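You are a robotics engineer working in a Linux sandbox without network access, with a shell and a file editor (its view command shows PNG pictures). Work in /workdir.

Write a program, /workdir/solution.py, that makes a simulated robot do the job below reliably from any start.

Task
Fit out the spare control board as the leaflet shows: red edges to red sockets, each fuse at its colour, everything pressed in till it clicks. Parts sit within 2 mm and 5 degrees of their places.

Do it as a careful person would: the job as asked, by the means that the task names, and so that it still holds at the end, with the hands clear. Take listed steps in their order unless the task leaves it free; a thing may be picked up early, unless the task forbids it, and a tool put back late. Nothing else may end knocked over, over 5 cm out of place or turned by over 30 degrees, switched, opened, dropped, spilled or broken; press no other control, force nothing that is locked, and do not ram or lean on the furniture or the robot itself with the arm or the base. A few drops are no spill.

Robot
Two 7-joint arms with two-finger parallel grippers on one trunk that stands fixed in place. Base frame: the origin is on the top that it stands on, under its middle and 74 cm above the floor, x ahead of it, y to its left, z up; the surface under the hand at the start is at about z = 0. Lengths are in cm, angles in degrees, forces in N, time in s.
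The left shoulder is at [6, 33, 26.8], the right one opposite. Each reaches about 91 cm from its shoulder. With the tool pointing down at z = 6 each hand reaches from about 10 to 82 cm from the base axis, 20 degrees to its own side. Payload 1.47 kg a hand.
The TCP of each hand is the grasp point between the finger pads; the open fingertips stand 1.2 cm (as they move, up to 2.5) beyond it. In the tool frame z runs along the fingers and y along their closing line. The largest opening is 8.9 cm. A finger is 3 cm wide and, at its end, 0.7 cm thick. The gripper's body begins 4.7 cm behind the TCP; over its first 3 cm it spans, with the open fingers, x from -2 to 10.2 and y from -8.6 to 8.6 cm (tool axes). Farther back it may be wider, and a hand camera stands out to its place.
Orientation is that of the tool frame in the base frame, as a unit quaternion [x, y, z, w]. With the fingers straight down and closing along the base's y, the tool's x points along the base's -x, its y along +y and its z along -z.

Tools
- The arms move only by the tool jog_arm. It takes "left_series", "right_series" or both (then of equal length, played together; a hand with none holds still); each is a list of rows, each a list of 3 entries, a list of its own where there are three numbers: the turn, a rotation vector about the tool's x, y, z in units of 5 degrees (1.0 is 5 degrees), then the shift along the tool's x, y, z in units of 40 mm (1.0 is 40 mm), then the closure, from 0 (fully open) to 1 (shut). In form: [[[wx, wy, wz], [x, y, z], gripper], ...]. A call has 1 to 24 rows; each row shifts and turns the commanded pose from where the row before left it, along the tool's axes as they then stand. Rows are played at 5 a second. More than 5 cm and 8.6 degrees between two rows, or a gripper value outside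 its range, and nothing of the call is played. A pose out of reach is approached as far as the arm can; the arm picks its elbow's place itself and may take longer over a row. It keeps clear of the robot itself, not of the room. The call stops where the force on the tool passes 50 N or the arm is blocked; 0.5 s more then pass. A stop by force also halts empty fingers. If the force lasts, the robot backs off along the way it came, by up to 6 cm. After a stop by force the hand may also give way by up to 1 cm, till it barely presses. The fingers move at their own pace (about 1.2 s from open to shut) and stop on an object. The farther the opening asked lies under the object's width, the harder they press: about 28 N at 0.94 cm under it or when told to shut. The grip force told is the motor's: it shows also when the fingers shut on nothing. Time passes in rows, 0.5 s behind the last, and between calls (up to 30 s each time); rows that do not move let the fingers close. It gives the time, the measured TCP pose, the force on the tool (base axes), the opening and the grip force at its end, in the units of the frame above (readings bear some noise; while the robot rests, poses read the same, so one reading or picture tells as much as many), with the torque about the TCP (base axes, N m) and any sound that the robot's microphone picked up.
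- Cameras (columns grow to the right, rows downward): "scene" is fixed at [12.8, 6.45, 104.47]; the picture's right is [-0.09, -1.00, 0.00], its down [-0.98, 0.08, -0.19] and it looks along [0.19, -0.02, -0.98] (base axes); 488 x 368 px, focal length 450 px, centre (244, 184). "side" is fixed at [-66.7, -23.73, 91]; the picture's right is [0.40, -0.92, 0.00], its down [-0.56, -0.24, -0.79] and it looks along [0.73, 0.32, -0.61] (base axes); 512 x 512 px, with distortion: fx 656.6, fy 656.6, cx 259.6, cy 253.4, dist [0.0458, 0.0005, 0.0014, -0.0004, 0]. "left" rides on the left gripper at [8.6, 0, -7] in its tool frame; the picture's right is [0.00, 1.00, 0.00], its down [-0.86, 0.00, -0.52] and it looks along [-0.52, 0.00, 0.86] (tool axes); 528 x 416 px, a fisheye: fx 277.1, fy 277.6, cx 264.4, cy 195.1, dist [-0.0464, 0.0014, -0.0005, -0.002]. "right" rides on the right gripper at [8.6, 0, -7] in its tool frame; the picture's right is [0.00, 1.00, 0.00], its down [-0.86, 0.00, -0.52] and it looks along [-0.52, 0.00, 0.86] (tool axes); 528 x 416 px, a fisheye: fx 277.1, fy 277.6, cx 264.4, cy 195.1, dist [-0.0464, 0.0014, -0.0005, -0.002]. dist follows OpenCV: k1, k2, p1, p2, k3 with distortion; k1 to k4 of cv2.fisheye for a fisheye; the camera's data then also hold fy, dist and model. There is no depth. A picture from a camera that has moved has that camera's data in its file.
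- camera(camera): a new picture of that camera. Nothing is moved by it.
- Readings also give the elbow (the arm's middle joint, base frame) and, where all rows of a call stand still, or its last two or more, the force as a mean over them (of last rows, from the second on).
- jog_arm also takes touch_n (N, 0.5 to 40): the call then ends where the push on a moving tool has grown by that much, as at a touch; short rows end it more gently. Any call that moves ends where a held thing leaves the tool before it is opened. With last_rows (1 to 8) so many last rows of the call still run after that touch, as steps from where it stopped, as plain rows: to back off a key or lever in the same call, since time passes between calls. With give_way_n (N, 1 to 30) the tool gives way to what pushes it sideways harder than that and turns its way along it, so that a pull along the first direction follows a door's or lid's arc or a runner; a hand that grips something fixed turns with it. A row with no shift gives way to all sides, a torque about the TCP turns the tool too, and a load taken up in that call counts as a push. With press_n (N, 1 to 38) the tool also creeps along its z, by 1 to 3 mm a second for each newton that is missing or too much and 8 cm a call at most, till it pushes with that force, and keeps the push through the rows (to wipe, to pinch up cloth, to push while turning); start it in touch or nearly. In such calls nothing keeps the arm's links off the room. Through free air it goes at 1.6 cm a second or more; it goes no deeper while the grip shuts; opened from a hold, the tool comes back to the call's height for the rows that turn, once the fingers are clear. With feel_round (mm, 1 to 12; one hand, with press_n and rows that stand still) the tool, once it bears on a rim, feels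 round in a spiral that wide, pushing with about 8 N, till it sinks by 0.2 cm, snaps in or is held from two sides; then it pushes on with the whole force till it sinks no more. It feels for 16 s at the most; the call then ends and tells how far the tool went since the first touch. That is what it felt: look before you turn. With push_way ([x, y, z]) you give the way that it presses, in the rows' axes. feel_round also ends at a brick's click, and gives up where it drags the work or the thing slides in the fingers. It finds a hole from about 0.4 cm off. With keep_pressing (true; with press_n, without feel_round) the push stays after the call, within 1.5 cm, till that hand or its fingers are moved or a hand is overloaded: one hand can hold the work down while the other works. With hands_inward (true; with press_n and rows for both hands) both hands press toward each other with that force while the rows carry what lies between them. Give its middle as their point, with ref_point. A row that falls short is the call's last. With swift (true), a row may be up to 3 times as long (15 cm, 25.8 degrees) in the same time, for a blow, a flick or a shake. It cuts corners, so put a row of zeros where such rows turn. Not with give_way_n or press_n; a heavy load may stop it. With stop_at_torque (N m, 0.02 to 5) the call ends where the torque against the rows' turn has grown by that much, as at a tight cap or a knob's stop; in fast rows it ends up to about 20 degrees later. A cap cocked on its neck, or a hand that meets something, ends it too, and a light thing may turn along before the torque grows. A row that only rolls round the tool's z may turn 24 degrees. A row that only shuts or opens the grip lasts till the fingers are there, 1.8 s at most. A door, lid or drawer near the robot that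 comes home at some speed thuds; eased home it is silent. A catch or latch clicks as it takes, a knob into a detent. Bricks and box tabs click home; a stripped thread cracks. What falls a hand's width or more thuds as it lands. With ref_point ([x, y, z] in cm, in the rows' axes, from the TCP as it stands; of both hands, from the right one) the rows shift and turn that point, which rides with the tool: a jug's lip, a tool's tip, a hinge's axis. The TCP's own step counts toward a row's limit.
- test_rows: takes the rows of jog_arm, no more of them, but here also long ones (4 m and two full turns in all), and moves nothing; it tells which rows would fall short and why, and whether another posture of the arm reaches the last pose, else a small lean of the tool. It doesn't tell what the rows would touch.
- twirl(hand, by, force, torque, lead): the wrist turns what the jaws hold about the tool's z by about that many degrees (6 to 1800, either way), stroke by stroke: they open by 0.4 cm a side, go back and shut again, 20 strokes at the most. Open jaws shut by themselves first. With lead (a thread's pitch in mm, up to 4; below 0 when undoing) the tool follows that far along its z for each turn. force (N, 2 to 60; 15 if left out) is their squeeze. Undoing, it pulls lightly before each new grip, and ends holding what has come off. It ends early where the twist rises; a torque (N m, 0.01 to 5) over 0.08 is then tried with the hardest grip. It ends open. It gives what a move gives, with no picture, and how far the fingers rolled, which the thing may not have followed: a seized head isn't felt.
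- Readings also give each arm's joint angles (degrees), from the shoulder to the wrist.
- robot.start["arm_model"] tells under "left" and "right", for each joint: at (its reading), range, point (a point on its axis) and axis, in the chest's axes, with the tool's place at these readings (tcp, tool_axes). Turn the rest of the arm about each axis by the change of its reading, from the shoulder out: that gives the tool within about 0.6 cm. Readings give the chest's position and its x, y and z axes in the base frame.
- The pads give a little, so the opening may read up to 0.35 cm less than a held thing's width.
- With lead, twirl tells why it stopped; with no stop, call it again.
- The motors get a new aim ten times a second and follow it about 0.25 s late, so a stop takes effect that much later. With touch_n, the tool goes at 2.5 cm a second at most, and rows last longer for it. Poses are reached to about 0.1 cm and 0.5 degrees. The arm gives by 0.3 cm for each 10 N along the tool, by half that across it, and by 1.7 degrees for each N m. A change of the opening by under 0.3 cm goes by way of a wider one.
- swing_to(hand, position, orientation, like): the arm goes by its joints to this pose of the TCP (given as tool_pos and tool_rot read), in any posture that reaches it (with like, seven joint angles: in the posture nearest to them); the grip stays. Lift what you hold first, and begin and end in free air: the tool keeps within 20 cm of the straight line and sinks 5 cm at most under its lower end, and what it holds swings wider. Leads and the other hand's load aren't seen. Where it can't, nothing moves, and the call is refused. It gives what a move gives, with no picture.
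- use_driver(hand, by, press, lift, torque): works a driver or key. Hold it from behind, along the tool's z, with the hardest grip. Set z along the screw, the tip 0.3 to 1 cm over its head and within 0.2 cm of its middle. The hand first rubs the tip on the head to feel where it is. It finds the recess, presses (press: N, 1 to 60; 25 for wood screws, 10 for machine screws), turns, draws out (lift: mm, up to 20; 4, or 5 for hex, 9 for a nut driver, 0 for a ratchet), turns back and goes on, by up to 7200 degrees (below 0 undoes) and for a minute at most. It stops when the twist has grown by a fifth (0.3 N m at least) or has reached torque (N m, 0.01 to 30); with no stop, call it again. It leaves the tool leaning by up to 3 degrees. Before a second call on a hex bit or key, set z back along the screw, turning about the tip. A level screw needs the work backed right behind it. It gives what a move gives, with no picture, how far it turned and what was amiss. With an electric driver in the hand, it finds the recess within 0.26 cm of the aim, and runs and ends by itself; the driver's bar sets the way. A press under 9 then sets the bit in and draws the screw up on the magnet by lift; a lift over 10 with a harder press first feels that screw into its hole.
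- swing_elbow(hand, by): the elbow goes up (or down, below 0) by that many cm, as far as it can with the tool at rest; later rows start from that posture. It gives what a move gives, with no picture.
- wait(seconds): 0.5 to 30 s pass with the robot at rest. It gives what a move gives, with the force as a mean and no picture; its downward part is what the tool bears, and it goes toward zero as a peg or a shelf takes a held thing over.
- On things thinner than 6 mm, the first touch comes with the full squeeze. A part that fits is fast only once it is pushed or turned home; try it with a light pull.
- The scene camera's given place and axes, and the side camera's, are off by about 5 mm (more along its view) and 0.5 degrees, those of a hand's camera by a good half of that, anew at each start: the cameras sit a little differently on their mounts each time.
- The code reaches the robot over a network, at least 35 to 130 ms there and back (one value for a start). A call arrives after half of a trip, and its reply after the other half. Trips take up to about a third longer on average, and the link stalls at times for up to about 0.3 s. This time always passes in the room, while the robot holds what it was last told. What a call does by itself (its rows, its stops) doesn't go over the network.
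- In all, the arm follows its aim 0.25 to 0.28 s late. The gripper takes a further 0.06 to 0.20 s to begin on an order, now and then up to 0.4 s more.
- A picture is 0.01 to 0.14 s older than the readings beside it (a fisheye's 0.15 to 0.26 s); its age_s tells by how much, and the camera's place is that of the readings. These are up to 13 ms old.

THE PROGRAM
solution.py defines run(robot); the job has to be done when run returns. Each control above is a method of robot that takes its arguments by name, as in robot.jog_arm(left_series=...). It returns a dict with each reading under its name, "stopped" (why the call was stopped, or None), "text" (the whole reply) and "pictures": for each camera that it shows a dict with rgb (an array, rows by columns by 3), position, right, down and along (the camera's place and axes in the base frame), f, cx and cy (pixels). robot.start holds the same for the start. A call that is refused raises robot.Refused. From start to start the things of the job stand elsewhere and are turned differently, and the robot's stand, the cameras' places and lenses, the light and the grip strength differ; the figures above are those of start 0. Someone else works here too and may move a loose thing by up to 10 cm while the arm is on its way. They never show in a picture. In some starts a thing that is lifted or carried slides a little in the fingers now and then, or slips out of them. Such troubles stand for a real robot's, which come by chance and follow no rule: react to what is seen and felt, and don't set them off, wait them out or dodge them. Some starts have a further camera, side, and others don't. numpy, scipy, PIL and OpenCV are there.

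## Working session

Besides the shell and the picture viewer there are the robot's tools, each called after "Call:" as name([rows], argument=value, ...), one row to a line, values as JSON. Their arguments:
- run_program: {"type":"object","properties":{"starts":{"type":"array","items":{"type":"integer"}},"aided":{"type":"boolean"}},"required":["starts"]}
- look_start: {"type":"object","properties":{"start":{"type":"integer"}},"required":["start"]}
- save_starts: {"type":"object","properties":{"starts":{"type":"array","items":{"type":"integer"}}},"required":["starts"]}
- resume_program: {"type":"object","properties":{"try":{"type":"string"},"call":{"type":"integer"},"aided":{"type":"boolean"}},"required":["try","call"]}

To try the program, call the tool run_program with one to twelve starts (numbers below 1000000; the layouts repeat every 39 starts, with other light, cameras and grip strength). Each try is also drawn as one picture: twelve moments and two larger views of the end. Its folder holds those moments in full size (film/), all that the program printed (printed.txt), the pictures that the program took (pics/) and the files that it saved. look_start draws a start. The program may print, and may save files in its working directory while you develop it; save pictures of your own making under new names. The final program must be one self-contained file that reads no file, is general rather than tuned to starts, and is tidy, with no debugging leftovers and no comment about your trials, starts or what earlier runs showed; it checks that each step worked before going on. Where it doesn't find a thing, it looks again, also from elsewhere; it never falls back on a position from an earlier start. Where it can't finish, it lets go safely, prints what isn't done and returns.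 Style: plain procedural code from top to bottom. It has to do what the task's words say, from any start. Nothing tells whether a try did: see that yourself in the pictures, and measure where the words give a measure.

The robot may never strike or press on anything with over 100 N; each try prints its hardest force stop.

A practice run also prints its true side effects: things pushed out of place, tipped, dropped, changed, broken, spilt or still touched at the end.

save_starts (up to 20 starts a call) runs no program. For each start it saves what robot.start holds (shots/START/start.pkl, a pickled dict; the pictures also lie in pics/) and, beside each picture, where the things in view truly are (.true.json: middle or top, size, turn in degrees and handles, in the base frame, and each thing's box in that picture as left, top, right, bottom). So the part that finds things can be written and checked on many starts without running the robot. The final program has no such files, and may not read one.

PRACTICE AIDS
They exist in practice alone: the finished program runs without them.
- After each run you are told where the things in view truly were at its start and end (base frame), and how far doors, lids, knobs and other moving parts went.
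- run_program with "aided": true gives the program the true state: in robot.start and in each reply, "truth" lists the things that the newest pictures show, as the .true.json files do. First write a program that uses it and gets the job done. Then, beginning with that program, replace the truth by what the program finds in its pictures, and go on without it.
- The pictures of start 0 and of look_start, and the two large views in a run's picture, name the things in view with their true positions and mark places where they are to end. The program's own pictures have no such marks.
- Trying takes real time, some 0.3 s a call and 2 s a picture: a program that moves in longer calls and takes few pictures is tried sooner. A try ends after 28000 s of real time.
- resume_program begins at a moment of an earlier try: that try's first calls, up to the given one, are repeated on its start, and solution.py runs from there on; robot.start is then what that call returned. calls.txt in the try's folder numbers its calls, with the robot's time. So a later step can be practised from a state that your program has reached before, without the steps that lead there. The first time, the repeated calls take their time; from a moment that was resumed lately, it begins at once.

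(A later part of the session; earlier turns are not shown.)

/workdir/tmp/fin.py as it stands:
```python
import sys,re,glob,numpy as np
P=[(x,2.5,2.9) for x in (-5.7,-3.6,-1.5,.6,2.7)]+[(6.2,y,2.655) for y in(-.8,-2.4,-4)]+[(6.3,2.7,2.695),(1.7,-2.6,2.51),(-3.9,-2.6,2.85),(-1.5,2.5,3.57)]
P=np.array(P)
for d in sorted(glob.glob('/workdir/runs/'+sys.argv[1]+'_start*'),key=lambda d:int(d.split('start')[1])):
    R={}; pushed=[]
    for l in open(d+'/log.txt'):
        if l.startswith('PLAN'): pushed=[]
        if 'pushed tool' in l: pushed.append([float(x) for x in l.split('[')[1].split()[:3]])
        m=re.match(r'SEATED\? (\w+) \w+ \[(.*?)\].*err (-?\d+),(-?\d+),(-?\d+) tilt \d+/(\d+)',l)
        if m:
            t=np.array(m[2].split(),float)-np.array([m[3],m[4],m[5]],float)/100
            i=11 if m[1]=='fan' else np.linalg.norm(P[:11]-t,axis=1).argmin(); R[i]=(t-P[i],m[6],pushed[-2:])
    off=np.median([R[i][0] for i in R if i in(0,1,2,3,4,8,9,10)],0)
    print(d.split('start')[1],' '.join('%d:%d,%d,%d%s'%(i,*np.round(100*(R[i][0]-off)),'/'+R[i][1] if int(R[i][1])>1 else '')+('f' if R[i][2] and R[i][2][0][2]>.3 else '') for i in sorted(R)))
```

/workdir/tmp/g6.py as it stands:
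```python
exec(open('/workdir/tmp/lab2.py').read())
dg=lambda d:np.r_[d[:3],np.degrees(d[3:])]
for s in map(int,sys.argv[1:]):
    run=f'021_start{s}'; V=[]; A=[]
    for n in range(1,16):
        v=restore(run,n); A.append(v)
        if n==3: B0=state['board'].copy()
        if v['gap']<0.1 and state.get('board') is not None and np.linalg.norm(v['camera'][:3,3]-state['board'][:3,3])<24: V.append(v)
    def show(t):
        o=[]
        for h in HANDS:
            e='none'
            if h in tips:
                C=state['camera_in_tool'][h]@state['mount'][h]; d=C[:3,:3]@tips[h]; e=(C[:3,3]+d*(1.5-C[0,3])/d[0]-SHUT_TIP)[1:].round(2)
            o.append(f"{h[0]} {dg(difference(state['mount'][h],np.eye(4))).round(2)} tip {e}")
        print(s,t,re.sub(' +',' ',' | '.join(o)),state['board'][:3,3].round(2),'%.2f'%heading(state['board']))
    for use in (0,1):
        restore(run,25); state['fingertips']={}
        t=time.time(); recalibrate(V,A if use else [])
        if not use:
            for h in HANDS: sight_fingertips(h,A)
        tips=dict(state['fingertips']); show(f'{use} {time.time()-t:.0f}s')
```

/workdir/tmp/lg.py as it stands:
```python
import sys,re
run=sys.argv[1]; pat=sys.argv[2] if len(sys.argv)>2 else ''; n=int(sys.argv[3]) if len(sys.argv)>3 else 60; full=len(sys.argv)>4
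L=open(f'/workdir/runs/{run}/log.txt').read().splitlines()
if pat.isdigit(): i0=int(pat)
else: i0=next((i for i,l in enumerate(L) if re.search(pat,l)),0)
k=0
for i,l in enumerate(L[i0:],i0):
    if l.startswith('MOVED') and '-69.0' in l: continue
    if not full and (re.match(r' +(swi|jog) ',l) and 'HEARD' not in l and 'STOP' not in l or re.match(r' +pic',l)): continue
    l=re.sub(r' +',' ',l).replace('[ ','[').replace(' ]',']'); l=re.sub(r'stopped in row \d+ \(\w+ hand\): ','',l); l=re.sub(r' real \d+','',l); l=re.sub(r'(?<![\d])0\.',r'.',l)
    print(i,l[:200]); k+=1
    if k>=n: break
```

```bash
cd /workdir && sed -i '/B0=state/d' tmp/g6.py && (python tmp/g6.py 2 5 > tmp/o1.txt &  python tmp/g6.py 7 12 > tmp/o2.txt; wait); cat tmp/o1.txt tmp/o2.txt; (python tmp/p1.py $(seq 0 2 38) > tmp/o1.txt 2>&1 &  python tmp/p1.py $(seq 1 2 38) > tmp/o2.txt 2>&1; wait); cat tmp/o1.txt tmp/o2.txt | grep -v fuse | grep -v ^start | sort -n -s -k1,1 | cut -c1-170
```

```text
2 0 8s l [-0.58 0.16 -0.49 -0.07 0.09 -0.06] tip [-0.01 0.06] | r [ 0.02 0.21 -0.53 -0.39 -0.04 0.31] tip [-0.12 0.02] [30.86 13.12 -0.02] -135.13
2 1 8s l [-0.62 0.18 -0.52 -0.06 0.31 -0.31] tip [0.01 0.02] | r [ 0.06 0.22 -0.54 -0.39 0. -0.09] tip [-0.07 0. ] [30.86 13.12 -0.01] -134.79
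5 0 10s l [ 0.14 -0.08 -0.13 0.1 0.15 -0.05] tip [-0.03 0.03] | r [ 0.03 -0.05 0.06 0.06 0.19 -0.06] tip [0.01 0.03] [34.32 16.7  -0.  ] -134.88
5 1 10s l [ 0.16 -0.06 -0.15 0.11 0.12 -0.09] tip [-0.02 0.01] | r [ 0.02 -0.04 0.05 0.06 0.22 -0.05] tip [0.01 0.01] [34.32 16.7   0.01] -134.86
7 0 10s l [ 0.1 0.07 0.4 -0.08 0.11 -0.07] tip [ 0.01 -0.05] | r [ 0.18 -0.2 0.3 0.06 -0.01 0.03] tip [ 0.05 -0.07] [27.51 21.12  0.  ] -89.88
7 1 10s l [ 0.11 0.05 0.43 -0.08 0.03 0.04] tip [ 0. -0.01] | r [ 0.17 -0.23 0.34 0.05 -0.05 0.18] tip [ 0.03 -0.02] [27.51 21.12 -0.02] -90.01
12 0 8s l [-0. 0.18 -0.14 -0.1 -0.04 0.09] tip [-0.01 0.02] | r [ 0. -0.25 -0.03 -0.29 0.07 -0.04] tip [0.02 0.15] [17.54 21.08 -0.02] -90.08
12 1 7s l [ 0. 0.19 -0.16 -0.11 -0.06 0.1 ] tip [-0.01 -0. ] | r [-0.01 -0.19 -0.14 -0.23 0.11 0. ] tip [0.01 0.04] [17.54 21.08  0.01] -90.10
0 radio module 0 [ 4. -17.] FIT l 5.4 g0 b0.29 [ 0. -0.2 0.8] ln 5>5 0s
1 host module 1 [ 9. -5.] FIT r 3.3 g0 b0.39 [0. 1.8 1.7] ln -1>-1 1s
2 axis driver 100 [-30. 7.] HAND l 5.2 g1 b0.50 [ 0.1 0. -0.3] ln 0 | r 1.2 g0 b0.55 [ 0. -0.3 1.7] ln -2 meet [-10. -10. 9.] 43 -66 1s
2 radio module 0 [23. -7.] down l 6.0 g1 b0.56 [0.4 0. 0.7] ln -15>-15 2s
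3 axis driver 100 [-21. -4.] HAND r 5.0 g0 b0.42 [0. 0. 0.1] ln 35 | l 0.6 g0 b0.52 [ 0. -0.8 2. ] ln -15 meet [ 6. -20. 8.] 75 -82 1s
4 axis driver 100 [-23. 9.] HAND l 3.5 g1 b0.56 [ 0.3 0. -0.3] ln 9 | r 1.0 g0 b0.62 [0. 0.1 1.6] ln 0 meet [-14. 9. 8.] -40 -50 1s
4 axis driver 0 [-16. 16.] down l 4.0 g1 b0.85 [0.2 0. 1.4] ln -5>-5 3s
4 radio module 0 [ 22. -11.] FIT r 4.8 g0 b0.20 [ 0. -1.2 1.4] ln -25>-25 0s
5 axis driver 180 [-10. 12.] HAND l 4.6 g0 b0.56 [0. 0.1 1.2] ln 0 | r 1.1 g0 b0.55 [ 0. -0.6 1.7] ln 5 meet [-18. -3. 13.] -96 -81 1s
5 radio module 0 [24. 2.] FIT l 6.9 g0 b0.44 [ 0. -0.4 1. ] ln -25>-25 0s
6 radio module 0 [ 5. -18.] FIT l 4.5 g0 b0.19 [ 0. -1.1 1.6] ln -34>-34 0s
9 axis driver 100 [ 3. -10.] HAND r 3.6 g0 b0.55 [ 0. 0.6 -0.3] ln -8 | l 0.7 g0 b0.56 [ 0. -0.4 1.7] ln -5 meet [35. -5. 10.] 55 -50 1s
9 axis driver 100 [-37. -4.] HAND l 3.5 g0 b0.53 [ 0. 0.6 -0.3] ln -5 | r 1.1 g0 b0.54 [ 0. -0.6 1.7] ln 0 meet [24. 4. 10.] 49 -47 1s
10 axis driver 100 [ 9. -8.] down l 10.1 g1 b0.26 [-1.4 0. 1.1] ln 62>-38 2s
12 axis driver 0 [-27. -13.] FIT l 8.9 g0 b0.83 [ 0. -0. 1.4] ln -5>-5 1s
12 extruder driver 100 [-19. -6.] down l 10.7 g1 b0.56 [0.8 0. 1.3] ln 54>-26 2s
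12 extruder driver 100 [-39. 7.] HAND l 4.0 g0 b0.57 [0. 0.2 1.2] ln 0 | r 1.1 g0 b0.55 [ 0. -0.4 1.8] ln -6 meet [-5. 9. 14.] -103 71 1s
12 terminal block 0 [ 4. -18.] FIT l 3.2 g1 b0.76 [0.8 0. 1.9] ln 25>25 1s
12 radio module 41 [2. 8.] down l 9.7 g1 b0.46 [2. 0. 0.5] ln -36>5 2s
12 radio module 41 [-30. 17.] FIT l 4.1 g0 b0.19 [ 0. -1.2 1.6] ln 36>36 0s
14 axis driver 100 [-14. 3.] HAND l 3.7 g1 b0.51 [ 0. 0. -0.3] ln 4 | r 1.2 g0 b0.55 [ 0. -0.4 1.7] ln 5 meet [-4. 10. 11.] -70 -33 1s
14 axis driver 100 [-31. 12.] HAND l 3.8 g1 b0.56 [ 0.2 0. -0.3] ln 10 | r 1.1 g0 b0.55 [ 0. -0.5 1.7] ln -2 meet [-13. 7. 9.] -40 -50 1s
14 host module 0 [ 12. -20.] down r 5.0 g1 b0.65 [-0.2 0. 1.7] ln -15>-15 2s
15 axis driver 100 [-12. 18.] HAND l 4.1 g0 b0.55 [ 0. 0.6 -0.3] ln -10 | r 1.1 g0 b0.54 [ 0. -0.1 1.7] ln 0 meet [ 31. -15. 10.] 47 -55 1s
15 radio module 0 [ 11. -23.] FIT l 5.1 g0 b0.38 [0. 0.1 1.1] ln -25>-25 0s
17 axis driver 100 [-4. 12.] HAND l 3.8 g0 b0.51 [ 0. -0.6 -0.4] ln -7 | r 1.1 g0 b0.55 [ 0. -0.7 1.7] ln 5 meet [14. 4. 8.] 72 -22 1s
17 extruder driver 100 [-18. 15.] HAND l 4.7 g0 b0.55 [ 0. -0.2 -0.3] ln 9 | r 1.1 g0 b0.54 [ 0. -0.6 1.7] ln 0 meet [ 1. 9. 12.] -43 -50 1s
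19 host module 0 [ 12. -20.] down r 4.2 g1 b0.65 [-0.2 0. 1.7] ln -15>-15 2s
20 axis driver 0 [-25. 17.] FIT l 3.4 g0 b0.64 [ 0. -1.1 2.4] ln 45>45 0s
21 axis driver 100 [-6. 1.] None 2s
21 axis driver 100 [18. 1.] HAND r 3.2 g0 b0.56 [ 0. -0.1 -0.3] ln -10 | l 0.5 g0 b0.62 [ 0. -0. 1.6] ln 0 meet [18. 4. 7.] 38 -52 1s
21 host module 13 [38. 0.] down l 4.6 g1 b0.66 [0.1 0. 1.7] ln -20>-15 2s
22 host module 0 [33. -1.] down l 4.4 g1 b0.65 [0.1 0. 1.7] ln -15>-15 2s
23 radio module 0 [ 10. -14.] FIT l 3.5 g0 b0.28 [0. 0.2 0.8] ln -4>-4 0s
24 axis driver 100 [-14. 3.] HAND l 3.8 g1 b0.48 [ 0. 0. -0.3] ln -5 | r 1.2 g0 b0.55 [0. 0.2 1.7] ln 4 meet [ 29. -11. 9.] -52 78 1s
26 axis driver 100 [ 0. -7.] down l 9.3 g1 b0.30 [-0.6 0. 3. ] ln -5>-15 1s
26 axis driver 100 [-14. -13.] HAND l 3.7 g1 b0.55 [ 0.3 0. -0.4] ln 0 | r 1.3 g0 b0.55 [ 0. -0.6 1.7] ln 5 meet [18. 6. 12.] -64 42 1s
26 radio module 7 [30. 3.] FIT l 4.7 g0 b0.20 [ 0. -1.2 1.7] ln -40>-39 0s
26 fan bridge 0 [ 6. 16.] None 1s
28 host module 0 [25. 18.] FIT r 3.8 g0 b0.62 [0. 0.7 1.9] ln 25>25 0s
29 radio module 0 [31. 23.] FIT r 3.2 g0 b0.29 [ 0. -0.3 0.8] ln -5>-5 0s
30 axis driver 105 [-13. -12.] HAND r 4.2 g1 b0.42 [-0.2 0. 0. ] ln -23 | l 0.5 g0 b0.63 [0. 0. 1.6] ln 0 meet [32. -4. 12.] -78 -57 1s
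31 axis driver 100 [-3. 10.] HAND l 4.2 g0 b0.52 [ 0. -0.5 -0.3] ln -2 | r 1.1 g0 b0.55 [0. 0.3 1.7] ln -5 meet [19. 7. 9.] 61 -49 1s
32 extruder driver 100 [-33. -2.] HAND l 3.4 g1 b0.54 [ 0.4 0. -0.3] ln 8 | r 1.0 g0 b0.56 [ 0. -0.6 1.7] ln 5 meet [-22. -8. 7.] -59 -40 1s
32 radio module 0 [ 2. -19.] FIT r 3.4 g0 b0.39 [0. 0.6 0.8] ln -15>-15 0s
33 axis driver 100 [-12. 8.] HAND l 3.8 g0 b0.56 [ 0. 0.3 -0.3] ln 10 | r 1.2 g0 b0.55 [ 0. -0.2 1.7] ln -3 meet [28. -6. 8.] -40 -60 1s
33 axis driver 0 [-20. -14.] FIT l 3.0 g0 b0.57 [ 0. -1.1 2.2] ln 35>35 1s
33 extruder driver 100 [-2. -9.] HAND r 3.6 g0 b0.54 [ 0. -0.1 -0.3] ln 7 | l 0.7 g0 b0.54 [ 0. -0.1 1.7] ln -1 meet [ 32. -15. 6.] -64 -52 1s
35 radio module 0 [27. -7.] FIT l 9.0 g0 b0.44 [ 0. -0.4 1. ] ln 25>25 0s
36 axis driver 100 [-28. -16.] HAND l 3.6 g1 b0.51 [-0.4 0. -0.3] ln 4 | r 1.2 g0 b0.55 [ 0. -0.2 1.7] ln 1 meet [ -4. -14. 9.] -59 -58 1s
36 terminal block 0 [28. -9.] None 2s
36 radio module 25 [-1. -7.] FIT l 4.3 g0 b0.23 [0. 1. 0.8] ln -25>0 0s
37 axis driver 100 [-16. -3.] HAND r 3.6 g0 b0.55 [ 0. -0. -0.3] ln 9 | l 0.5 g0 b0.57 [ 0. -0.3 1.7] ln -5 meet [ 4. -9. 11.] -45 64 1s
37 extruder driver 100 [ 6. 10.] HAND r 3.4 g0 b0.53 [ 0. -0.7 -0.3] ln 5 | l 0.7 g0 b0.54 [0. 0.3 1.7] ln 0 meet [35. -3. 7.] -46 -55 1s
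37 radio module 41 [ 3. -7.] FIT r 3.7 g0 b0.21 [ 0. -1.3 1.2] ln 22>-19 0s
38 axis driver 100 [-40. 0.] HAND l 3.5 g1 b0.56 [-0.1 0. -0.3] ln 10 | r 1.1 g0 b0.55 [0. 0.5 1.7] ln 0 meet [21. -4. 8.] -37 -54 1s
```

Call:
run_program(starts=[21,26,10,12,35,37,30,11], aided=true)

```text
start 21: the program ran to its end; ended at 1129 s after 602 calls; force stops 0; side effects: none; picture: runs/023_start21/film.png
truly, at the start (base frame, cm): axis driver middle [44.6, 13.8, 1.1], turned -99.0 degrees; axis driver middle [42.4, 26.6, 0.7], turned 139.0 degrees; axis driver middle [25.0, 9.4, 0.7], turned 11.0 degrees; axis driver middle [64.7, 32.0, 1.1], turned 114.0 degrees; extruder driver middle [36.4, 0.6, 1.1], turned 25.0 degrees; blade fuse middle [31.9, -10.7, 0.3], turned 32.0 degrees; blade fuse middle [28.6, -13.7, 0.3], turned 88.0 degrees; blade fuse middle [27.8, -0.1, 0.5], turned 50.0 degrees; host module middle [10.5, -4.1, 1.3], turned 137.0 degrees; radio module middle [12.7, -17.0, 0.7], turned -50.0 degrees; terminal block middle [19.6, 12.4, 1.1], turned -34.0 degrees; fan bridge middle [23.9, 23.8, 2.0], turned -13.0 degrees; leaflet middle [58.9, 1.3, 13.3], turned -140.0 degrees; module holder middle [19.9, 0.6, 0.7], turned -135.0 degrees; driver holder middle [53.4, 26.5, 0.7], turned -133.0 degrees
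truly, at the end (base frame, cm): axis driver middle [38.7, 17.5, 2.9], turned -134.0 degrees; axis driver middle [35.7, 14.5, 2.9], turned -135.0 degrees; axis driver middle [40.2, 19.0, 2.9], turned -135.0 degrees; axis driver middle [37.2, 16.0, 2.9], turned -135.0 degrees; blade fuse middle [29.5, 12.9, 2.6], turned -135.0 degrees; blade fuse middle [28.3, 14.0, 2.6], turned -135.0 degrees; blade fuse middle [27.1, 15.1, 2.7], turned -135.0 degrees; host module middle [35.3, 21.3, 2.9], turned -135.0 degrees; radio module middle [31.4, 17.3, 2.5], turned -135.0 degrees; terminal block middle [31.8, 10.3, 2.7], turned -135.0 degrees; fan bridge middle [37.2, 16.0, 3.7], turned 45.0 degrees; leaflet middle [58.9, 1.3, 13.3], turned -140.0 degrees; module holder middle [19.9, 0.6, 0.7], turned -135.0 degrees
All parts are fitted.

start 26: the program ran to its end; ended at 1899 s after 747 calls; force stops 0; side effects: none; picture: runs/023_start26/film.png
truly, at the start (base frame, cm): axis driver middle [21.3, 28.9, 1.1], turned -57.0 degrees; axis driver middle [37.1, 44.6, 1.1], turned 148.0 degrees; axis driver middle [31.9, 26.4, 0.7], turned -172.0 degrees; axis driver middle [30.4, 35.9, 1.1], turned -161.0 degrees; extruder driver middle [58.9, 42.3, 1.1], turned -164.0 degrees; blade fuse middle [17.2, 20.9, 0.3], turned -19.0 degrees; blade fuse middle [7.7, 11.7, 0.3], turned -92.0 degrees; blade fuse middle [14.3, 9.5, 0.3], turned -116.0 degrees; host module middle [30.6, -6.0, 1.0], turned -117.0 degrees; radio module middle [17.3, -1.3, 1.5], turned -176.0 degrees; terminal block middle [48.0, 16.7, 1.1], turned -165.0 degrees; fan bridge middle [43.8, 6.0, 2.0], turned -133.0 degrees; leaflet middle [58.6, -0.1, 13.3], turned -131.0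 degrees; module holder middle [20.9, -0.4, 0.7], turned -135.0 degrees; driver holder middle [51.3, 30.1, 0.7], turned -135.0 degrees
truly, at the end (base frame, cm): axis driver middle [35.7, 14.5, 2.9], turned -135.0 degrees; axis driver middle [37.2, 16.0, 2.9], turned -135.0 degrees; axis driver middle [40.2, 19.0, 2.9], turned -135.0 degrees; axis driver middle [38.7, 17.5, 2.9], turned -135.0 degrees; extruder driver middle [34.2, 13.0, 2.9], turned -135.0 degrees; blade fuse middle [29.5, 12.9, 2.6], turned -135.0 degrees; blade fuse middle [28.3, 14.0, 2.6], turned -135.0 degrees; blade fuse middle [27.2, 15.1, 2.6], turned -136.0 degrees; host module middle [35.3, 21.2, 2.8], turned -135.0 degrees; radio module middle [31.4, 17.3, 2.6], turned -135.0 degrees; terminal block middle [31.8, 10.3, 2.7], turned -135.0 degrees; fan bridge middle [48.6, 9.4, 2.0], turned -131.0 degrees; leaflet middle [58.6, -0.1, 13.3], turned -131.0 degrees; module holder middle [20.9, -0.4, 0.7], turned -135.0 degrees
Not fitted: fan bridge

start 10: the program ran to its end; ended at 1254 s after 619 calls; force stops 0; side effects: none; picture: runs/023_start10/film.png
truly, at the start (base frame, cm): axis driver middle [22.5, 15.8, 0.7], turned -29.0 degrees; axis driver middle [46.2, 17.6, 1.1], turned -25.0 degrees; axis driver middle [19.3, 14.8, 1.1], turned 109.0 degrees; axis driver middle [16.8, 50.7, 1.1], turned -106.0 degrees; extruder driver middle [42.8, 50.0, 1.1], turned 160.0 degrees; blade fuse middle [19.3, 7.0, 0.3], turned 83.0 degrees; blade fuse middle [42.7, -14.0, 0.9], turned 36.0 degrees; blade fuse middle [21.5, 1.5, 0.3], turned 105.0 degrees; host module middle [44.7, 4.4, 1.3], turned 105.0 degrees; radio module middle [17.2, 22.9, 0.7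], turned 31.0 degrees; terminal block middle [25.0, -15.2, 1.1], turned -67.0 degrees; fan bridge middle [45.1, 32.6, 2.0], turned 83.0 degrees; module holder middle [43.0, -6.5, 0.7], turned -81.0 degrees; leaflet middle [61.5, 24.7, 13.3], turned -90.0 degrees; driver holder middle [35.0, 37.5, 0.7], turned -90.0 degrees
truly, at the end (base frame, cm): axis driver middle [35.0, 17.6, 2.9], turned -90.0 degrees; axis driver middle [35.0, 21.8, 2.9], turned -90.0 degrees; axis driver middle [35.0, 15.5, 2.9], turned -90.0 degrees; extruder driver middle [35.0, 13.4, 2.9], turned -90.0 degrees; blade fuse middle [31.7, 9.8, 2.6], turned 90.0 degrees; blade fuse middle [30.1, 10.0, 2.7], turned 88.0 degrees; blade fuse middle [28.5, 9.8, 2.6], turned -90.0 degrees; host module middle [29.9, 20.0, 2.9], turned -90.0 degrees; radio module middle [30.0, 14.4, 2.5], turned -89.0 degrees; terminal block middle [35.2, 9.8, 2.7], turned -91.0 degrees; fan bridge middle [35.0, 17.6, 3.7], turned 90.0 degrees; guide wheel middle [33.5, -50.0, 0.5], turned -90.0 degrees; round spacer middle [39.5, -62.0, 0.5], turned -90.0 degrees; guide wheel middle [33.5, -62.0, 0.5], turned -90.0 degrees; slotted rail middle [46.0, -67.0, 1.0], turned -90.0 degrees; round spacer middle [27.5, -62.0, 0.5], turned -90.0 degrees
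All parts are fitted.

start 12: the program ran to its end; ended at 1470 s after 805 calls; force stops 0; side effects: none; picture: runs/023_start12/film.png
truly, at the start (base frame, cm): axis driver middle [4.3, 47.7, 1.1], turned -133.0 degrees; axis driver middle [15.3, 11.4, 1.7], turned 134.0 degrees; axis driver middle [28.7, 33.5, 1.1], turned 89.0 degrees; axis driver middle [27.7, 45.9, 1.1], turned -46.0 degrees; extruder driver middle [11.9, 39.7, 0.7], turned 29.0 degrees; blade fuse middle [8.9, 4.7, 0.3], turned 148.0 degrees; blade fuse middle [7.4, -11.7, 0.3], turned -36.0 degrees; blade fuse middle [24.5, -5.8, 1.2], turned -110.0 degrees; host module middle [28.5, 7.3, 1.0], turned 65.0 degrees; radio module middle [25.2, 18.5, 1.0], turned 83.0 degrees; terminal block middle [-0.7, 17.4, 1.1], turned 2.0 degrees; fan bridge middle [32.4, 21.2, 2.0], turned -112.0 degrees; leaflet middle [48.4, 21.0, 13.3], turned -90.0 degrees; module holder middle [20.0, -0.5, 0.7], turned -90.0 degrees; driver holder middle [20.0, 42.5, 0.7], turned -90.0 degrees
truly, at the end (base frame, cm): axis driver middle [20.0, 22.6, 2.9], turned -90.0 degrees; axis driver middle [20.0, 26.8, 2.9], turned -90.0 degrees; axis driver middle [20.0, 24.7, 2.9], turned -90.0 degrees; axis driver middle [20.0, 20.5, 2.9], turned -90.0 degrees; extruder driver middle [20.0, 18.4, 2.9], turned -90.0 degrees; blade fuse middle [16.7, 15.0, 2.6], turned -90.0 degrees; blade fuse middle [15.1, 15.0, 2.7], turned -90.0 degrees; blade fuse middle [13.5, 14.9, 2.6], turned 90.0 degrees; host module middle [15.0, 25.0, 2.8], turned -90.0 degrees; radio module middle [15.0, 19.4, 2.5], turned -90.0 degrees; terminal block middle [20.2, 14.8, 2.7], turned -90.0 degrees; fan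 bridge middle [20.0, 22.6, 3.7], turned 90.0 degrees; leaflet middle [48.4, 21.0, 13.3], turned -90.0 degrees; driver holder middle [20.0, 42.5, 0.7], turned -90.0 degrees; guide wheel middle [18.5, -45.0, 0.5], turned -90.0 degrees; leaflet middle [45.8, -69.0, 13.3], turned -90.0 degrees
All parts are fitted.

start 35: the program ran to its end; ended at 1120 s after 614 calls; force stops 0; side effects: cb radio is still touched; picture: runs/023_start35/film.png
truly, at the start (base frame, cm): axis driver middle [29.2, 27.2, 1.1], turned -115.0 degrees; axis driver middle [50.2, 16.2, 1.1], turned -11.0 degrees; axis driver middle [39.7, 39.0, 1.1], turned -161.0 degrees; axis driver middle [35.3, 26.2, 1.1], turned -26.0 degrees; extruder driver middle [23.4, 31.2, 1.1], turned 45.0 degrees; blade fuse middle [11.7, -7.5, 0.9], turned 173.0 degrees; blade fuse middle [31.1, -3.3, 0.3], turned 158.0 degrees; blade fuse middle [35.7, 3.0, 0.3], turned -25.0 degrees; host module middle [17.9, 2.3, 1.6], turned 127.0 degrees; radio module middle [10.4, 3.9, 0.7], turned 159.0 degrees; terminal block middle [6.9, 14.4, 1.1], turned -164.0 degrees; fan bridge middle [17.3, 22.0, 2.0], turned -157.0 degrees; leaflet middle [56.1, -3.4, 13.3], turned -134.0 degrees; driver holder middle [47.7, 26.5, 0.7], turned -135.0 degrees; module holder middle [17.3, -3.9, 0.7], turned -135.0 degrees
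truly, at the end (base frame, cm): axis driver middle [36.6, 15.4, 2.9], turned -135.0 degrees; axis driver middle [32.2, 11.0, 2.9], turned -134.0 degrees; axis driver middle [35.1, 13.9, 2.9], turned -135.0 degrees; axis driver middle [33.7, 12.4, 2.9], turned -135.0 degrees; extruder driver middle [30.7, 9.5, 2.9], turned -135.0 degrees; blade fuse middle [25.9, 9.3, 2.6], turned -135.0 degrees; blade fuse middle [24.8, 10.5, 2.6], turned 45.0 degrees; blade fuse middle [23.7, 11.6, 2.6], turned 45.0 degrees; host module middle [17.9, 2.3, 1.6], turned 127.0 degrees; radio module middle [32.4, -29.0, 20.2], turned -169.0 degrees; terminal block middle [28.3, 6.8, 2.7], turned -135.0 degrees; fan bridge middle [17.3, 22.0, 2.0], turned -157.0 degrees; module holder middle [17.3, -3.9, 0.7], turned -135.0 degrees; leaflet middle [56.1, -3.4, 13.3], turned -134.0 degrees
Not fitted: radio module, host module, fan bridge

start 37: the program ran to its end; ended at 1194 s after 630 calls; force stops 1, the hardest at 50 N; side effects: cb radio is still touched; picture: runs/023_start37/film.png
truly, at the start (base frame, cm): axis driver middle [28.7, 31.5, 0.7], turned 122.0 degrees; axis driver middle [46.1, 49.2, 1.1], turned 162.0 degrees; axis driver middle [45.0, 15.7, 1.1], turned -119.0 degrees; axis driver middle [45.0, 4.6, 1.1], turned -102.0 degrees; extruder driver middle [42.2, 9.6, 0.7], turned -169.0 degrees; blade fuse middle [40.8, 3.8, 0.3], turned -105.0 degrees; blade fuse middle [45.8, -8.3, 0.3], turned -60.0 degrees; blade fuse middle [29.2, -1.6, 0.9], turned 136.0 degrees; host module middle [18.7, 21.4, 1.0], turned 125.0 degrees; radio module middle [24.7, 12.5, 1.0], turned -110.0 degrees; terminal block middle [23.4, -2.8, 1.1],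 turned 171.0 degrees; fan bridge middle [46.1, 34.9, 2.0], turned 85.0 degrees; module holder middle [34.9, -5.0, 0.7], turned -78.0 degrees; driver holder middle [25.9, 41.1, 0.7], turned -68.0 degrees; leaflet middle [62.8, 15.7, 13.3], turned -91.0 degrees
truly, at the end (base frame, cm): axis driver middle [35.0, 21.8, 2.9], turned -90.0 degrees; axis driver middle [35.0, 15.5, 2.9], turned -90.0 degrees; axis driver middle [35.0, 17.6, 2.9], turned -90.0 degrees; axis driver middle [35.0, 19.7, 2.9], turned -90.0 degrees; extruder driver middle [35.0, 13.4, 2.9], turned -90.0 degrees; blade fuse middle [31.7, 9.8, 2.6], turned -90.0 degrees; blade fuse middle [30.1, 10.0, 2.6], turned -90.0 degrees; blade fuse middle [28.5, 10.0, 2.6], turned 90.0 degrees; host module middle [18.7, 21.4, 1.0], turned 125.0 degrees; radio module middle [45.6, -37.7, 24.5], turned 172.0 degrees; terminal block middle [35.2, 9.8, 2.7], turned -90.0 degrees; fan bridge middle [44.7, 35.6, 2.0], turned 71.0 degrees; guide wheel middle [33.5, -50.0, 0.5], turned -90.0 degrees; round spacer middle [39.5, -62.0, 0.5], turned -90.0 degrees; guide wheel middle [33.5, -62.0, 0.5], turned -90.0 degrees; slotted rail middle [46.0, -67.0, 1.0], turned -90.0 degrees
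Not fitted: radio module, host module, fan bridge

start 30: the program ran to its end; ended at 1083 s after 551 calls; force stops 0; side effects: none; picture: runs/023_start30/film.png
truly, at the start (base frame, cm): axis driver middle [20.5, 29.2, 1.0], turned -18.0 degrees; axis driver middle [22.1, 19.3, 1.1], turned -50.0 degrees; axis driver middle [47.6, 42.0, 1.1], turned 140.0 degrees; axis driver middle [35.5, 33.2, 1.1], turned -7.0 degrees; extruder driver middle [40.8, 28.2, 1.1], turned -54.0 degrees; blade fuse middle [44.2, -8.3, 0.3], turned -84.0 degrees; blade fuse middle [19.6, -14.5, 0.3], turned -75.0 degrees; blade fuse middle [25.0, -6.0, 0.3], turned -13.0 degrees; host module middle [14.3, 19.3, 1.0], turned -64.0 degrees; radio module middle [44.4, 14.3, 0.7], turned -88.0 degrees; terminal block middle [45.8, -1.4, 1.1], turned 0.0 degrees; fan bridge middle [45.4, 8.5, 2.0], turned 2.0 degrees; leaflet middle [63.4, 16.0, 13.3], turned -90.0 degrees; module holder middle [35.0, -5.5, 0.7], turned -90.0 degrees; driver holder middle [25.3, 41.0, 0.7], turned -92.0 degrees
truly, at the end (base frame, cm): axis driver middle [35.0, 15.5, 2.9], turned -89.0 degrees; axis driver middle [35.0, 21.8, 2.9], turned -90.0 degrees; axis driver middle [35.0, 17.6, 2.9], turned -90.0 degrees; axis driver middle [35.0, 19.7, 2.9], turned -89.0 degrees; extruder driver middle [35.0, 13.4, 2.9], turned -90.0 degrees; blade fuse middle [31.7, 9.8, 2.6], turned 91.0 degrees; blade fuse middle [30.1, 10.0, 2.6], turned 89.0 degrees; blade fuse middle [28.5, 9.9, 2.6], turned 90.0 degrees; host module middle [29.9, 20.0, 2.8], turned -90.0 degrees; radio module middle [29.9, 14.4, 2.6], turned -89.0 degrees; terminal block middle [35.2, 9.8, 2.7],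 turned -90.0 degrees; fan bridge middle [35.0, 17.6, 3.7], turned -90.0 degrees; guide wheel middle [33.5, -50.0, 0.5], turned -90.0 degrees; round spacer middle [39.5, -62.0, 0.5], turned -90.0 degrees; guide wheel middle [33.5, -62.0, 0.5], turned -90.0 degrees; slotted rail middle [46.0, -67.0, 1.0], turned -90.0 degrees
All parts are fitted.

start 11: the program ran to its end; ended at 921 s after 498 calls; force stops 0; side effects: none; picture: runs/023_start11/film.png
truly, at the start (base frame, cm): axis driver middle [58.6, 22.4, 1.1], turned -89.0 degrees; axis driver middle [43.1, 10.7, 1.1], turned 156.0 degrees; axis driver middle [15.3, 25.8, 1.1], turned -102.0 degrees; axis driver middle [33.1, -6.1, 1.1], turned 176.0 degrees; extruder driver middle [27.4, 30.0, 1.1], turned 130.0 degrees; blade fuse middle [10.5, 17.1, 0.3], turned 179.0 degrees; blade fuse middle [16.2, 9.8, 0.3], turned 20.0 degrees; blade fuse middle [25.5, 18.6, 0.5], turned -9.0 degrees; host module middle [23.9, 23.2, 1.0], turned -83.0 degrees; radio module middle [28.2, -2.2, 1.0], turned -156.0 degrees; terminal block middle [27.8, -17.5, 1.1], turned -90.0 degrees; fan bridge middle [53.2, 14.0, 2.0], turned 60.0 degrees; leaflet middle [59.0, -1.8, 13.3], turned -134.0 degrees; driver holder middle [51.3, 30.1, 0.7], turned -135.0 degrees; module holder middle [20.9, -0.4, 0.7], turned -135.0 degrees
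truly, at the end (base frame, cm): axis driver middle [37.2, 16.0, 2.9], turned -135.0 degrees; axis driver middle [40.2, 19.0, 2.9], turned -135.0 degrees; axis driver middle [38.7, 17.5, 2.9], turned -135.0 degrees; axis driver middle [35.7, 14.5, 2.9], turned -136.0 degrees; extruder driver middle [34.2, 13.0, 2.9], turned -135.0 degrees; blade fuse middle [29.5, 12.9, 2.6], turned 45.0 degrees; blade fuse middle [28.3, 14.0, 2.6], turned 45.0 degrees; blade fuse middle [27.1, 15.1, 2.6], turned -135.0 degrees; host module middle [35.3, 21.3, 2.9], turned -135.0 degrees; radio module middle [31.3, 17.3, 2.6], turned -135.0 degrees; terminal block middle [31.8, 10.3, 2.7], turned -135.0 degrees; fan bridge middle [37.2, 16.0, 3.7], turned 45.0 degrees; leaflet middle [59.0, -1.8, 13.3], turned -134.0 degrees; module holder middle [20.9, -0.4, 0.7], turned -135.0 degrees
All parts are fitted.
```

```bash
cd /workdir && python tmp/sm.py 023; python tmp/fin.py 023; cat tmp/c.sh
```

```text
023_start10 63:axis Fr oo!SI | 104:axis Fl oo!SIIIi | 154:axis Hr oo!S | 213:axis Fr oo!(pop)oo!S[5id] | 293:extr Fl bIi | 310:extr Fl oo!SIi | 350:red Hr oo!SI | 414:blue Fr oo!S | 455:yell Hr oo!SI | 516:term Fl oo!SI | 556:radi Fr ox6iIiI(thud)(slip)I | 752:radi Fr RRoo!S | 795:host Fr ooo!S | 843:fan Fl oo!S
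023_start11 70:axis Fl oo!SI | 115:axis Fl oo!SI | 155:axis Fl oo!SI | 195:axis Fl oo!SIIi | 237:extr Fl RRRoo!(pop)II!SIi | 308:red Hl oo!SI | 374:blue Hr oo!S | 429:yell dl II | 463:host dl  | 485:yell dr  | 508:yell Hr oo!S | 562:term Fr oo!SI | 611:radi Fr ooo!S | 659:host Fl oo!S | 694:fan Fl oo!S
023_start12 69:axis Fr oo!SI | 112:axis Fr oo!SI | 155:axis Hr II | 189:axis dl  | 210:axis Fl oo!SI | 250:axis Fl ox4!(pop)o!(pop)o!S[12id] | 449:extr dl Rx5 | 483:extr dl  | 505:extr Fl Roo | 546:extr Fl oo!S | 579:red Fl Ii | 607:red dr  | 631:red Hl oo!S | 689:blue dl  | 714:blue Hl Roo!S | 768:yell Hl (slip)II | 810:yell Hl Roo!S | 867:term Fl RRoo!S | 909:radi Fl oo!S | 943:host Fr oo!S | 980:fan Fr  | 1012:fan Fr  | 1042:fan Fr o | 1077:fan Fr oo!S
023_start21 59:axis Hr oo!SI | 116:axis Fl oo!SI | 156:axis Fl oo!SI | 195:axis Hl oo!SIx4i | 267:extr Fr oo!SIiI | 314:red dr  | 338:red Hr oo!S | 396:blue Hr oo!S | 451:yell dl  | 474:yell Hl (thud)(slip)II | 514:yell dr  | 539:yell Hl oo!S | 595:term Fr oo!SI | 636:radi Fl oo!S | 674:host dl  | 696:host Fl bI | 722:host Fl bI | 743:host Fl bI | 764:host Fl ox5!S | 834:fan Fl oo!S
023_start26 62:axis Hr oo!SI | 121:axis Fl oo!SI | 159:axis Fl oo!SI | 198:axis Fl oo!SiIII | 246:extr Fl oo!SIi | 285:red Hl RRRoo!SI | 356:blue Hr oo!S | 408:yell Hr oo!SI | 469:term Fl oo!SI | 514:radi Fl oo!S | 548:host Fl bI | 574:host Fl ox6!S | 658:fan N I | 668:fan Fl bix8Iix4IiiI | 744:fan N ix5I | 763:fan N ix7I | 783:fan N ix11I | 822:fan N iII | 833:fan N I | 842:fan N ix4I | 859:fan N iIix5I | 879:fan N ix7I | 906:fan N iIIix5II | 934:fan N iiI | 945:fan N ix4I | 963:fan N [7id]x4[5id] | 1036:fan N I | 1045:fan N I | 1054:fan N [10id] | 1082:fan N Iix7I | 1109:fan N ix8I | 1136:fan N 
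023_start30 63:axis Fr oo!SI | 107:axis Fl oo!SI | 151:axis Fl oo!SI | 190:axis Hr oo!SiIII | 265:extr Fl oo!SIi | 306:red Hr oo!SI | 372:blue Hl oo!S | 426:yell Hr Roo!SI | 487:term Fl oo!S | 520:radi Fl oo!S | 556:host Fr bI | 579:host Fr bI | 600:host Fr bI | 621:host Fr bI | 645:host Fr bI | 671:host Fr bI | 690:host Fr ox4!S | 748:fan Fl oo!S
023_start35 53:axis Fr oo!SI | 93:axis Fl oo!SI | 138:axis Fl oo!SI | 178:axis Fl oo!SIIi | 218:extr Fr oo!SIi | 263:red dl  | 289:red Hl RRoo!SI | 354:blue Hl oo!SI | 421:yell Hl RRoo!SI | 491:term Fr oo!SI | 535:radi Fr ox5Rx4
023_start37 59:axis Hr RRoo!SIIi | 127:axis Fl oo!SI | 165:axis Fl oo!SI | 204:axis Fl oo!SIx4 | 251:extr Hl oo!S | 311:red Hr Roo!SI | 377:blue dl  | 398:blue dl  | 420:blue Hl Roo!S | 474:yell Hl oo!SI | 538:term Fr oo!SII | 586:radi Fr oo!(pop)[5id]MMMiMIx4MIIiMIMMiMIMIi
10 0:0,-1,0 1:0,-1,0 2:0,-1,0 3:0,1,0f 4:0,1,0 5:11,2,-6f 6:-8,2,5/2f 7:12,2,-6f 8:0,2,2f 9:1,11,0f 10:1,-1,5/2f 11:0,0,14
11 0:-6,-1,0 1:-3,0,0 2:-2,-1,0 3:2,-1,0 4:4,0,0 5:-8,5,-6f 6:0,2,-6f 7:8,-1,-6f 8:4,1,0 9:5,0,8/4 10:-2,0,4/4f 11:-2,0,13
12 0:0,-2,0 1:0,-1,0 2:0,0,-1 3:0,0,0 4:0,0,0 5:-10,0,-5f 6:-9,-1,4f 7:0,0,-5f 8:0,0,1 9:0,9,-1/2f 10:1,10,-5f 11:0,-1,13
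21 0:-4,2,0 1:-1,0,0 2:1,0,0 3:3,-2,0 4:5,-3,0 5:-7,0,-4f 6:-1,-2,-5f 7:6,-5,6/3f 8:5,-3,2f 9:-3,6,-1/2f 10:-2,1,5f 11:1,-1,13
26 0:-5,-2,0 1:-4,-1,0 2:-2,-1,0 3:2,0,0 4:2,0,0 5:-7,7,-4f 6:1,5,-6f 7:1,9,-4f 8:4,4,2 9:-2,8,9/2f 10:8,6,-5f
30 0:1,0,0 1:0,0,0 2:1,0,0 3:0,1,0 4:-1,0,1 5:10,1,-4f 6:-10,1,-4f 7:1,0,-4f 8:0,1,2 9:1,1,10/4f 10:0,0,-5f 11:0,-1,13
35 0:3,4,0 1:6,2,0 2:0,8,0 3:-5,-2,0 4:-2,-3,0 5:-1,0,-5f 6:-8,-3,-6f 7:-11,2,-6f 8:0,-4,1
37 0:0,-2,-1 1:0,-2,-1 2:0,0,0 3:0,0,0 4:0,1,0 5:11,3,-6f 6:-7,3,-4 7:-6,3,-6f 8:0,3,1
python /workdir/tmp/lg.py $@ | grep -v "refit.*GOOD" | grep -v -E "identify|over seat|REFUSED" | sed -E 's/ (fi|lead|g) -?[0-9.]+//g; s/ up \[[^]]*\]//; s/tool off//; s/ jog / /; s/ cost / /g; s/it sank and bears again, or is held from two sides/sank/' | cut -c1-${W:-170}
```

```bash
cd /workdir && cat tmp/lg.py; bash tmp/c.sh 023_start35 535 140
```

```text
import sys,re
run=sys.argv[1]; pat=sys.argv[2] if len(sys.argv)>2 else ''; n=int(sys.argv[3]) if len(sys.argv)>3 else 60; full=len(sys.argv)>4
L=open(f'/workdir/runs/{run}/log.txt').read().splitlines()
if pat.isdigit(): i0=int(pat)
else: i0=next((i for i,l in enumerate(L) if re.search(pat,l)),0)
k=0
for i,l in enumerate(L[i0:],i0):
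    if l.startswith('MOVED') and '-69.0' in l: continue
    if not full and (re.match(r' +(swi|jog) ',l) and 'HEARD' not in l and 'STOP' not in l or re.match(r' +pic',l)): continue
    l=re.sub(r' +',' ',l).replace('[ ','[').replace(' ]',']'); l=re.sub(r'stopped in row \d+ \(\w+ hand\): ','',l); l=re.sub(r' real \d+','',l); l=re.sub(r'(?<![\d])0\.',r'.',l)
    print(i,l[:200]); k+=1
    if k>=n: break
535 PLAN radio module [20.89 -8.02 .74] [err -3,5,3 tilt 0/0] FIT right 3.45 grip 0,0 bite .39 tip [. -1.12 .67] lean -15 -> -15 to [1.7 -2.6 1.8]
545  at grasp  [-.07 -.04 .05 .24 -.08 .02]
552  held change [-. -. -.01 -.01 .32 .28] slid .01 sh .78 hue .65 GOOD was [err -1,3,-8 tilt 0/0] now [err -1,3,-7 tilt 0/0]
556  held change [.02 -. -.01 -.02 .35 .2] slid .03 sh .79 hue .55 GOOD was [err 1,3,3 tilt 0/1] now [err 1,1,4 tilt 0/1]
561  at grasp  [.01 .02 .8 -.08 .42 .02]
562  r t 707.1 [1.65 -4.5 5.34] lean 16 gap 2.1 F [-.8, -.8, .7] STOP touch
563  pushed  [.01 -.08 .45 .16 .15 -.02]
565  pushed  [-.03 -.28 .08 1.46 .2 -.98]
570  held change [-.34 -.08 -.03 -1.73 -.98 .28] slid .21 sh .85 hue .72 GOOD was [err -8,-3,-18 tilt 0/16] now [err 1,28,-5 tilt 2/16]
573  at grasp  [-.02 -.06 .74 -.15 -.08 -.07]
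574  r t 732.5 [1.53 -4.62 5.24] lean 15 gap 1.85 F [-.6, -.1, .5] STOP touch
575  pushed  [.06 -.09 .45 -.01 -.14 -.08]
577  pushed  [.01 -.18 .14 1.89 -1.11 -.]
582  held change [.01 . -.01 -.43 -.44 -.1] slid .02 sh .87 hue .65 GOOD was [err -2,27,-3 tilt 0/15] now [err -1,25,-3 tilt 1/15]
586  at grasp  [-.05 .04 .76 -.09 .07 -.22]
587  r t 757.7 [1.48 -4.7 5.3] lean 15 gap 1.85 F [-.2, -1.0, -.1] STOP touch
588  pushed  [.03 .08 .5 .16 -.18 -.39]
590  pushed  [.13 .16 .2 -.36 .81 1.01]
596  held change [-. .01 -. -.19 -.42 -.14] slid .02 sh .84 hue .73 GOOD was [err 5,26,-3 tilt 0/14] now [err 5,25,-3 tilt 1/14]
600  at grasp  [-.04 .05 .82 -.2 .02 -.17]
601  r t 783.8 [1.41 -4.61 5.48] lean 14 gap 1.54 F [-.5, .5, .3] STOP touch
602  pushed  [.02 -.01 .66 -.31 -.04 -.08]
604  pushed  [.04 -.01 .36 -.15 -.01 -.8]
625  TRAVEL right refused [118. -11. 21. 152. -11. 47. -46.] [6.16 3.9 3.57] [153. -34. -28. 174. -54. 45. 117.] [4.27 1.54 1.55]
693 holder score .64 [.56, .66, .57, .56] [-21.28 2.61 -.01] {'left': array([.29, -.32, -.36, -.01, .23, -.38]), 'right': array([.33, -.14, .41, -.13, .07, -.45])}
694 holder score .52 [.28, .27, .28, .37] [21.57 2.49 .01] {'left': array([.29, -.32, -.36, -.01, .23, -.38]), 'right': array([.33, -.14, .41, -.13, .07, -.45])}
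760 holder score .63 [.59, .69, .58, .58] [-21.38 2.54 -.01] {'left': array([.29, -.32, -.36, -.01, .23, -.38]), 'right': array([.33, -.14, .41, -.13, .07, -.45])}
761 holder score .50 [.34, .35, .34, .49] [21.29 2.38 .01] {'left': array([.29, -.32, -.36, -.01, .23, -.38]), 'right': array([.33, -.14, .41, -.13, .07, -.45])}
```

```bash
cd /workdir && bash tmp/c.sh 023_start37 586 70; grep -n "MOVED\|50 N" runs/023_start37/log.txt | cut -c1-200
```

```text
586 PLAN radio module [3.68 -7.77 1.09] [err 0,1,10 tilt 40/41] FIT right 3.36 grip 0,0 bite .23 tip [. .94 .9] lean 46 -> 6 to [1.7 -2.6 1.8]
600  at grasp  [-.01 -.02 -.16 -.16 -.26 -.27]
608  held change [-.03 .07 -.03 1.38 .69 -.31] slid .03 sh .89 hue .54 GOOD was [err -18,4,4 tilt 0/4] now [err -9,0,6 tilt 2/4]
612  held change [. .01 . .37 .03 -.14] slid .01 sh .88 hue .54 GOOD was [err -9,4,8 tilt 0/3] now [err -7,5,8 tilt 0/3]
617  at grasp  [.08 .03 .73 .16 -.22 -.07]
618  r t 823.8 [1.62 -1.93 5.72] lean 6 gap 1.49 F [-1.5, -1.0, 1.0] STOP touch
619  pushed  [.12 . .45 .16 -.56 -.09]
620  r t 827.6 [1.72 -1.97 5.38] lean 5 gap 1.49 F [.0, -2.0, .2] STOP sank HEARD snap
621  pushed  [.22 -.04 .11 .29 .85 -.94]
622  r t 829.3 [1.68 -1.92 6.36] lean 6 gap 1.49 F [-.3, -.1, -.2] HEARD pop
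698 holder score .66 [.55, .67, .55, .54] [-24.87 -6.74 -.03] {'left': array([.15, .03, .22, -.28, -.13, -.03]), 'right': array([.08, .34, .41, -.33, -.16, .44])}
699 holder score .60 [.6, .59, .57, .76] [21.04 2.48 .01] {'left': array([.15, .03, .22, -.28, -.13, -.03]), 'right': array([.08, .34, .41, -.33, -.16, .44])}
732 MOVED leaflet ([62.8, 15.7, 13.3], -91.0) ([55.1, 27.4, 13.3], -105.0)
739 MOVED leaflet ([55.1, 27.4, 13.3], -105.0) ([56.3, 26.7, 13.3], -108.0)
744  TRAVEL left stopped [-26. 35. 6. 83. 20. 78. 48.] [12.14 1.89 4.1] [-26. 37. 8. 81. 19. 80. 49.] [11.12 1.87 4.1]
747 MOVED leaflet ([56.3, 26.7, 13.3], -108.0) ([58.5, 24.9, 13.3], -111.0)
767 holder score .67 [.66, .77, .66, .65] [-25.06 -6.71 -.03] {'left': array([.15, .03, .22, -.28, -.13, -.03]), 'right': array([.08, .34, .41, -.33, -.16, .44])}
768 holder score .65 [.63, .6, .6, .74] [21.13 2.52 .01] {'left': array([.15, .03, .22, -.28, -.13, -.03]), 'right': array([.08, .34, .41, -.33, -.16, .44])}
771  swi l t 1069.5 [-28.48 32.57 18.83] lean 18 gap .0 F [-2.3, -.4, 1.4] dq 3 STOP stopped (left hand): the force on the tool passed its limit at 50 N (the readings are
772  TRAVEL left stopped [-13. 17. . 106. 14. 42. 127.] [15.89 3.66 4.11] [-12. 20. . 107. 15. 42. 129.] [12.4 2.13 4.11]
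775  TRAVEL left stopped [-21. 13. 5. 120. 39. 30. 104.] [12.62 4.59 4.1] [-21. 15. 6. 120. 38. 29. 105.] [11.12 3.56 4.1]
778  TRAVEL left stopped [-16. 27. -10. 97. 40. 58. 75.] [13.08 2.1 4.11] [-15. 28. -9. 98. 39. 57. 76.] [11.12 1.75 4.11]
781 MOVED leaflet ([58.5, 24.9, 13.3], -111.0) ([55.8, 28.7, 14.1], -123.0)
791 MOVED leaflet ([55.8, 28.7, 14.1], -123.0) ([60.4, 15.8, 13.3], -105.0)
808 MOVED leaflet ([60.4, 15.8, 13.3], -105.0) ([61.0, 15.3, 13.3], -103.0)
815 MOVED leaflet ([61.0, 15.3, 13.3], -103.0) ([61.2, 15.2, 13.3], -102.0)
819 MOVED leaflet ([61.2, 15.2, 13.3], -102.0) ([61.3, 15.1, 13.3], -102.0)
824 MOVED leaflet ([61.3, 15.1, 13.3], -102.0) ([61.5, 15.1, 13.3], -101.0)
841 MOVED leaflet ([61.5, 15.1, 13.3], -101.0) ([61.8, 15.4, 13.3], -100.0)
733:MOVED leaflet ([62.8, 15.7, 13.3], -91.0) ([55.1, 27.4, 13.3], -105.0)
740:MOVED leaflet ([55.1, 27.4, 13.3], -105.0) ([56.3, 26.7, 13.3], -108.0)
748:MOVED leaflet ([56.3, 26.7, 13.3], -108.0) ([58.5, 24.9, 13.3], -111.0)
772:     swi l t 1069.5 [-28.48  32.57  18.83] lean 18 gap 0.0 F [-2.3, -0.4, 1.4] dq 3 STOP stopped (left hand): the force on the tool passed its limit at 50 N (the readings are from after the stop) 
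782:MOVED leaflet ([58.5, 24.9, 13.3], -111.0) ([55.8, 28.7, 14.1], -123.0)
792:MOVED leaflet ([55.8, 28.7, 14.1], -123.0) ([60.4, 15.8, 13.3], -105.0)
809:MOVED leaflet ([60.4, 15.8, 13.3], -105.0) ([61.0, 15.3, 13.3], -103.0)
816:MOVED leaflet ([61.0, 15.3, 13.3], -103.0) ([61.2, 15.2, 13.3], -102.0)
820:MOVED leaflet ([61.2, 15.2, 13.3], -102.0) ([61.3, 15.1, 13.3], -102.0)
825:MOVED leaflet ([61.3, 15.1, 13.3], -102.0) ([61.5, 15.1, 13.3], -101.0)
842:MOVED leaflet ([61.5, 15.1, 13.3], -101.0) ([61.8, 15.4, 13.3], -100.0)
```

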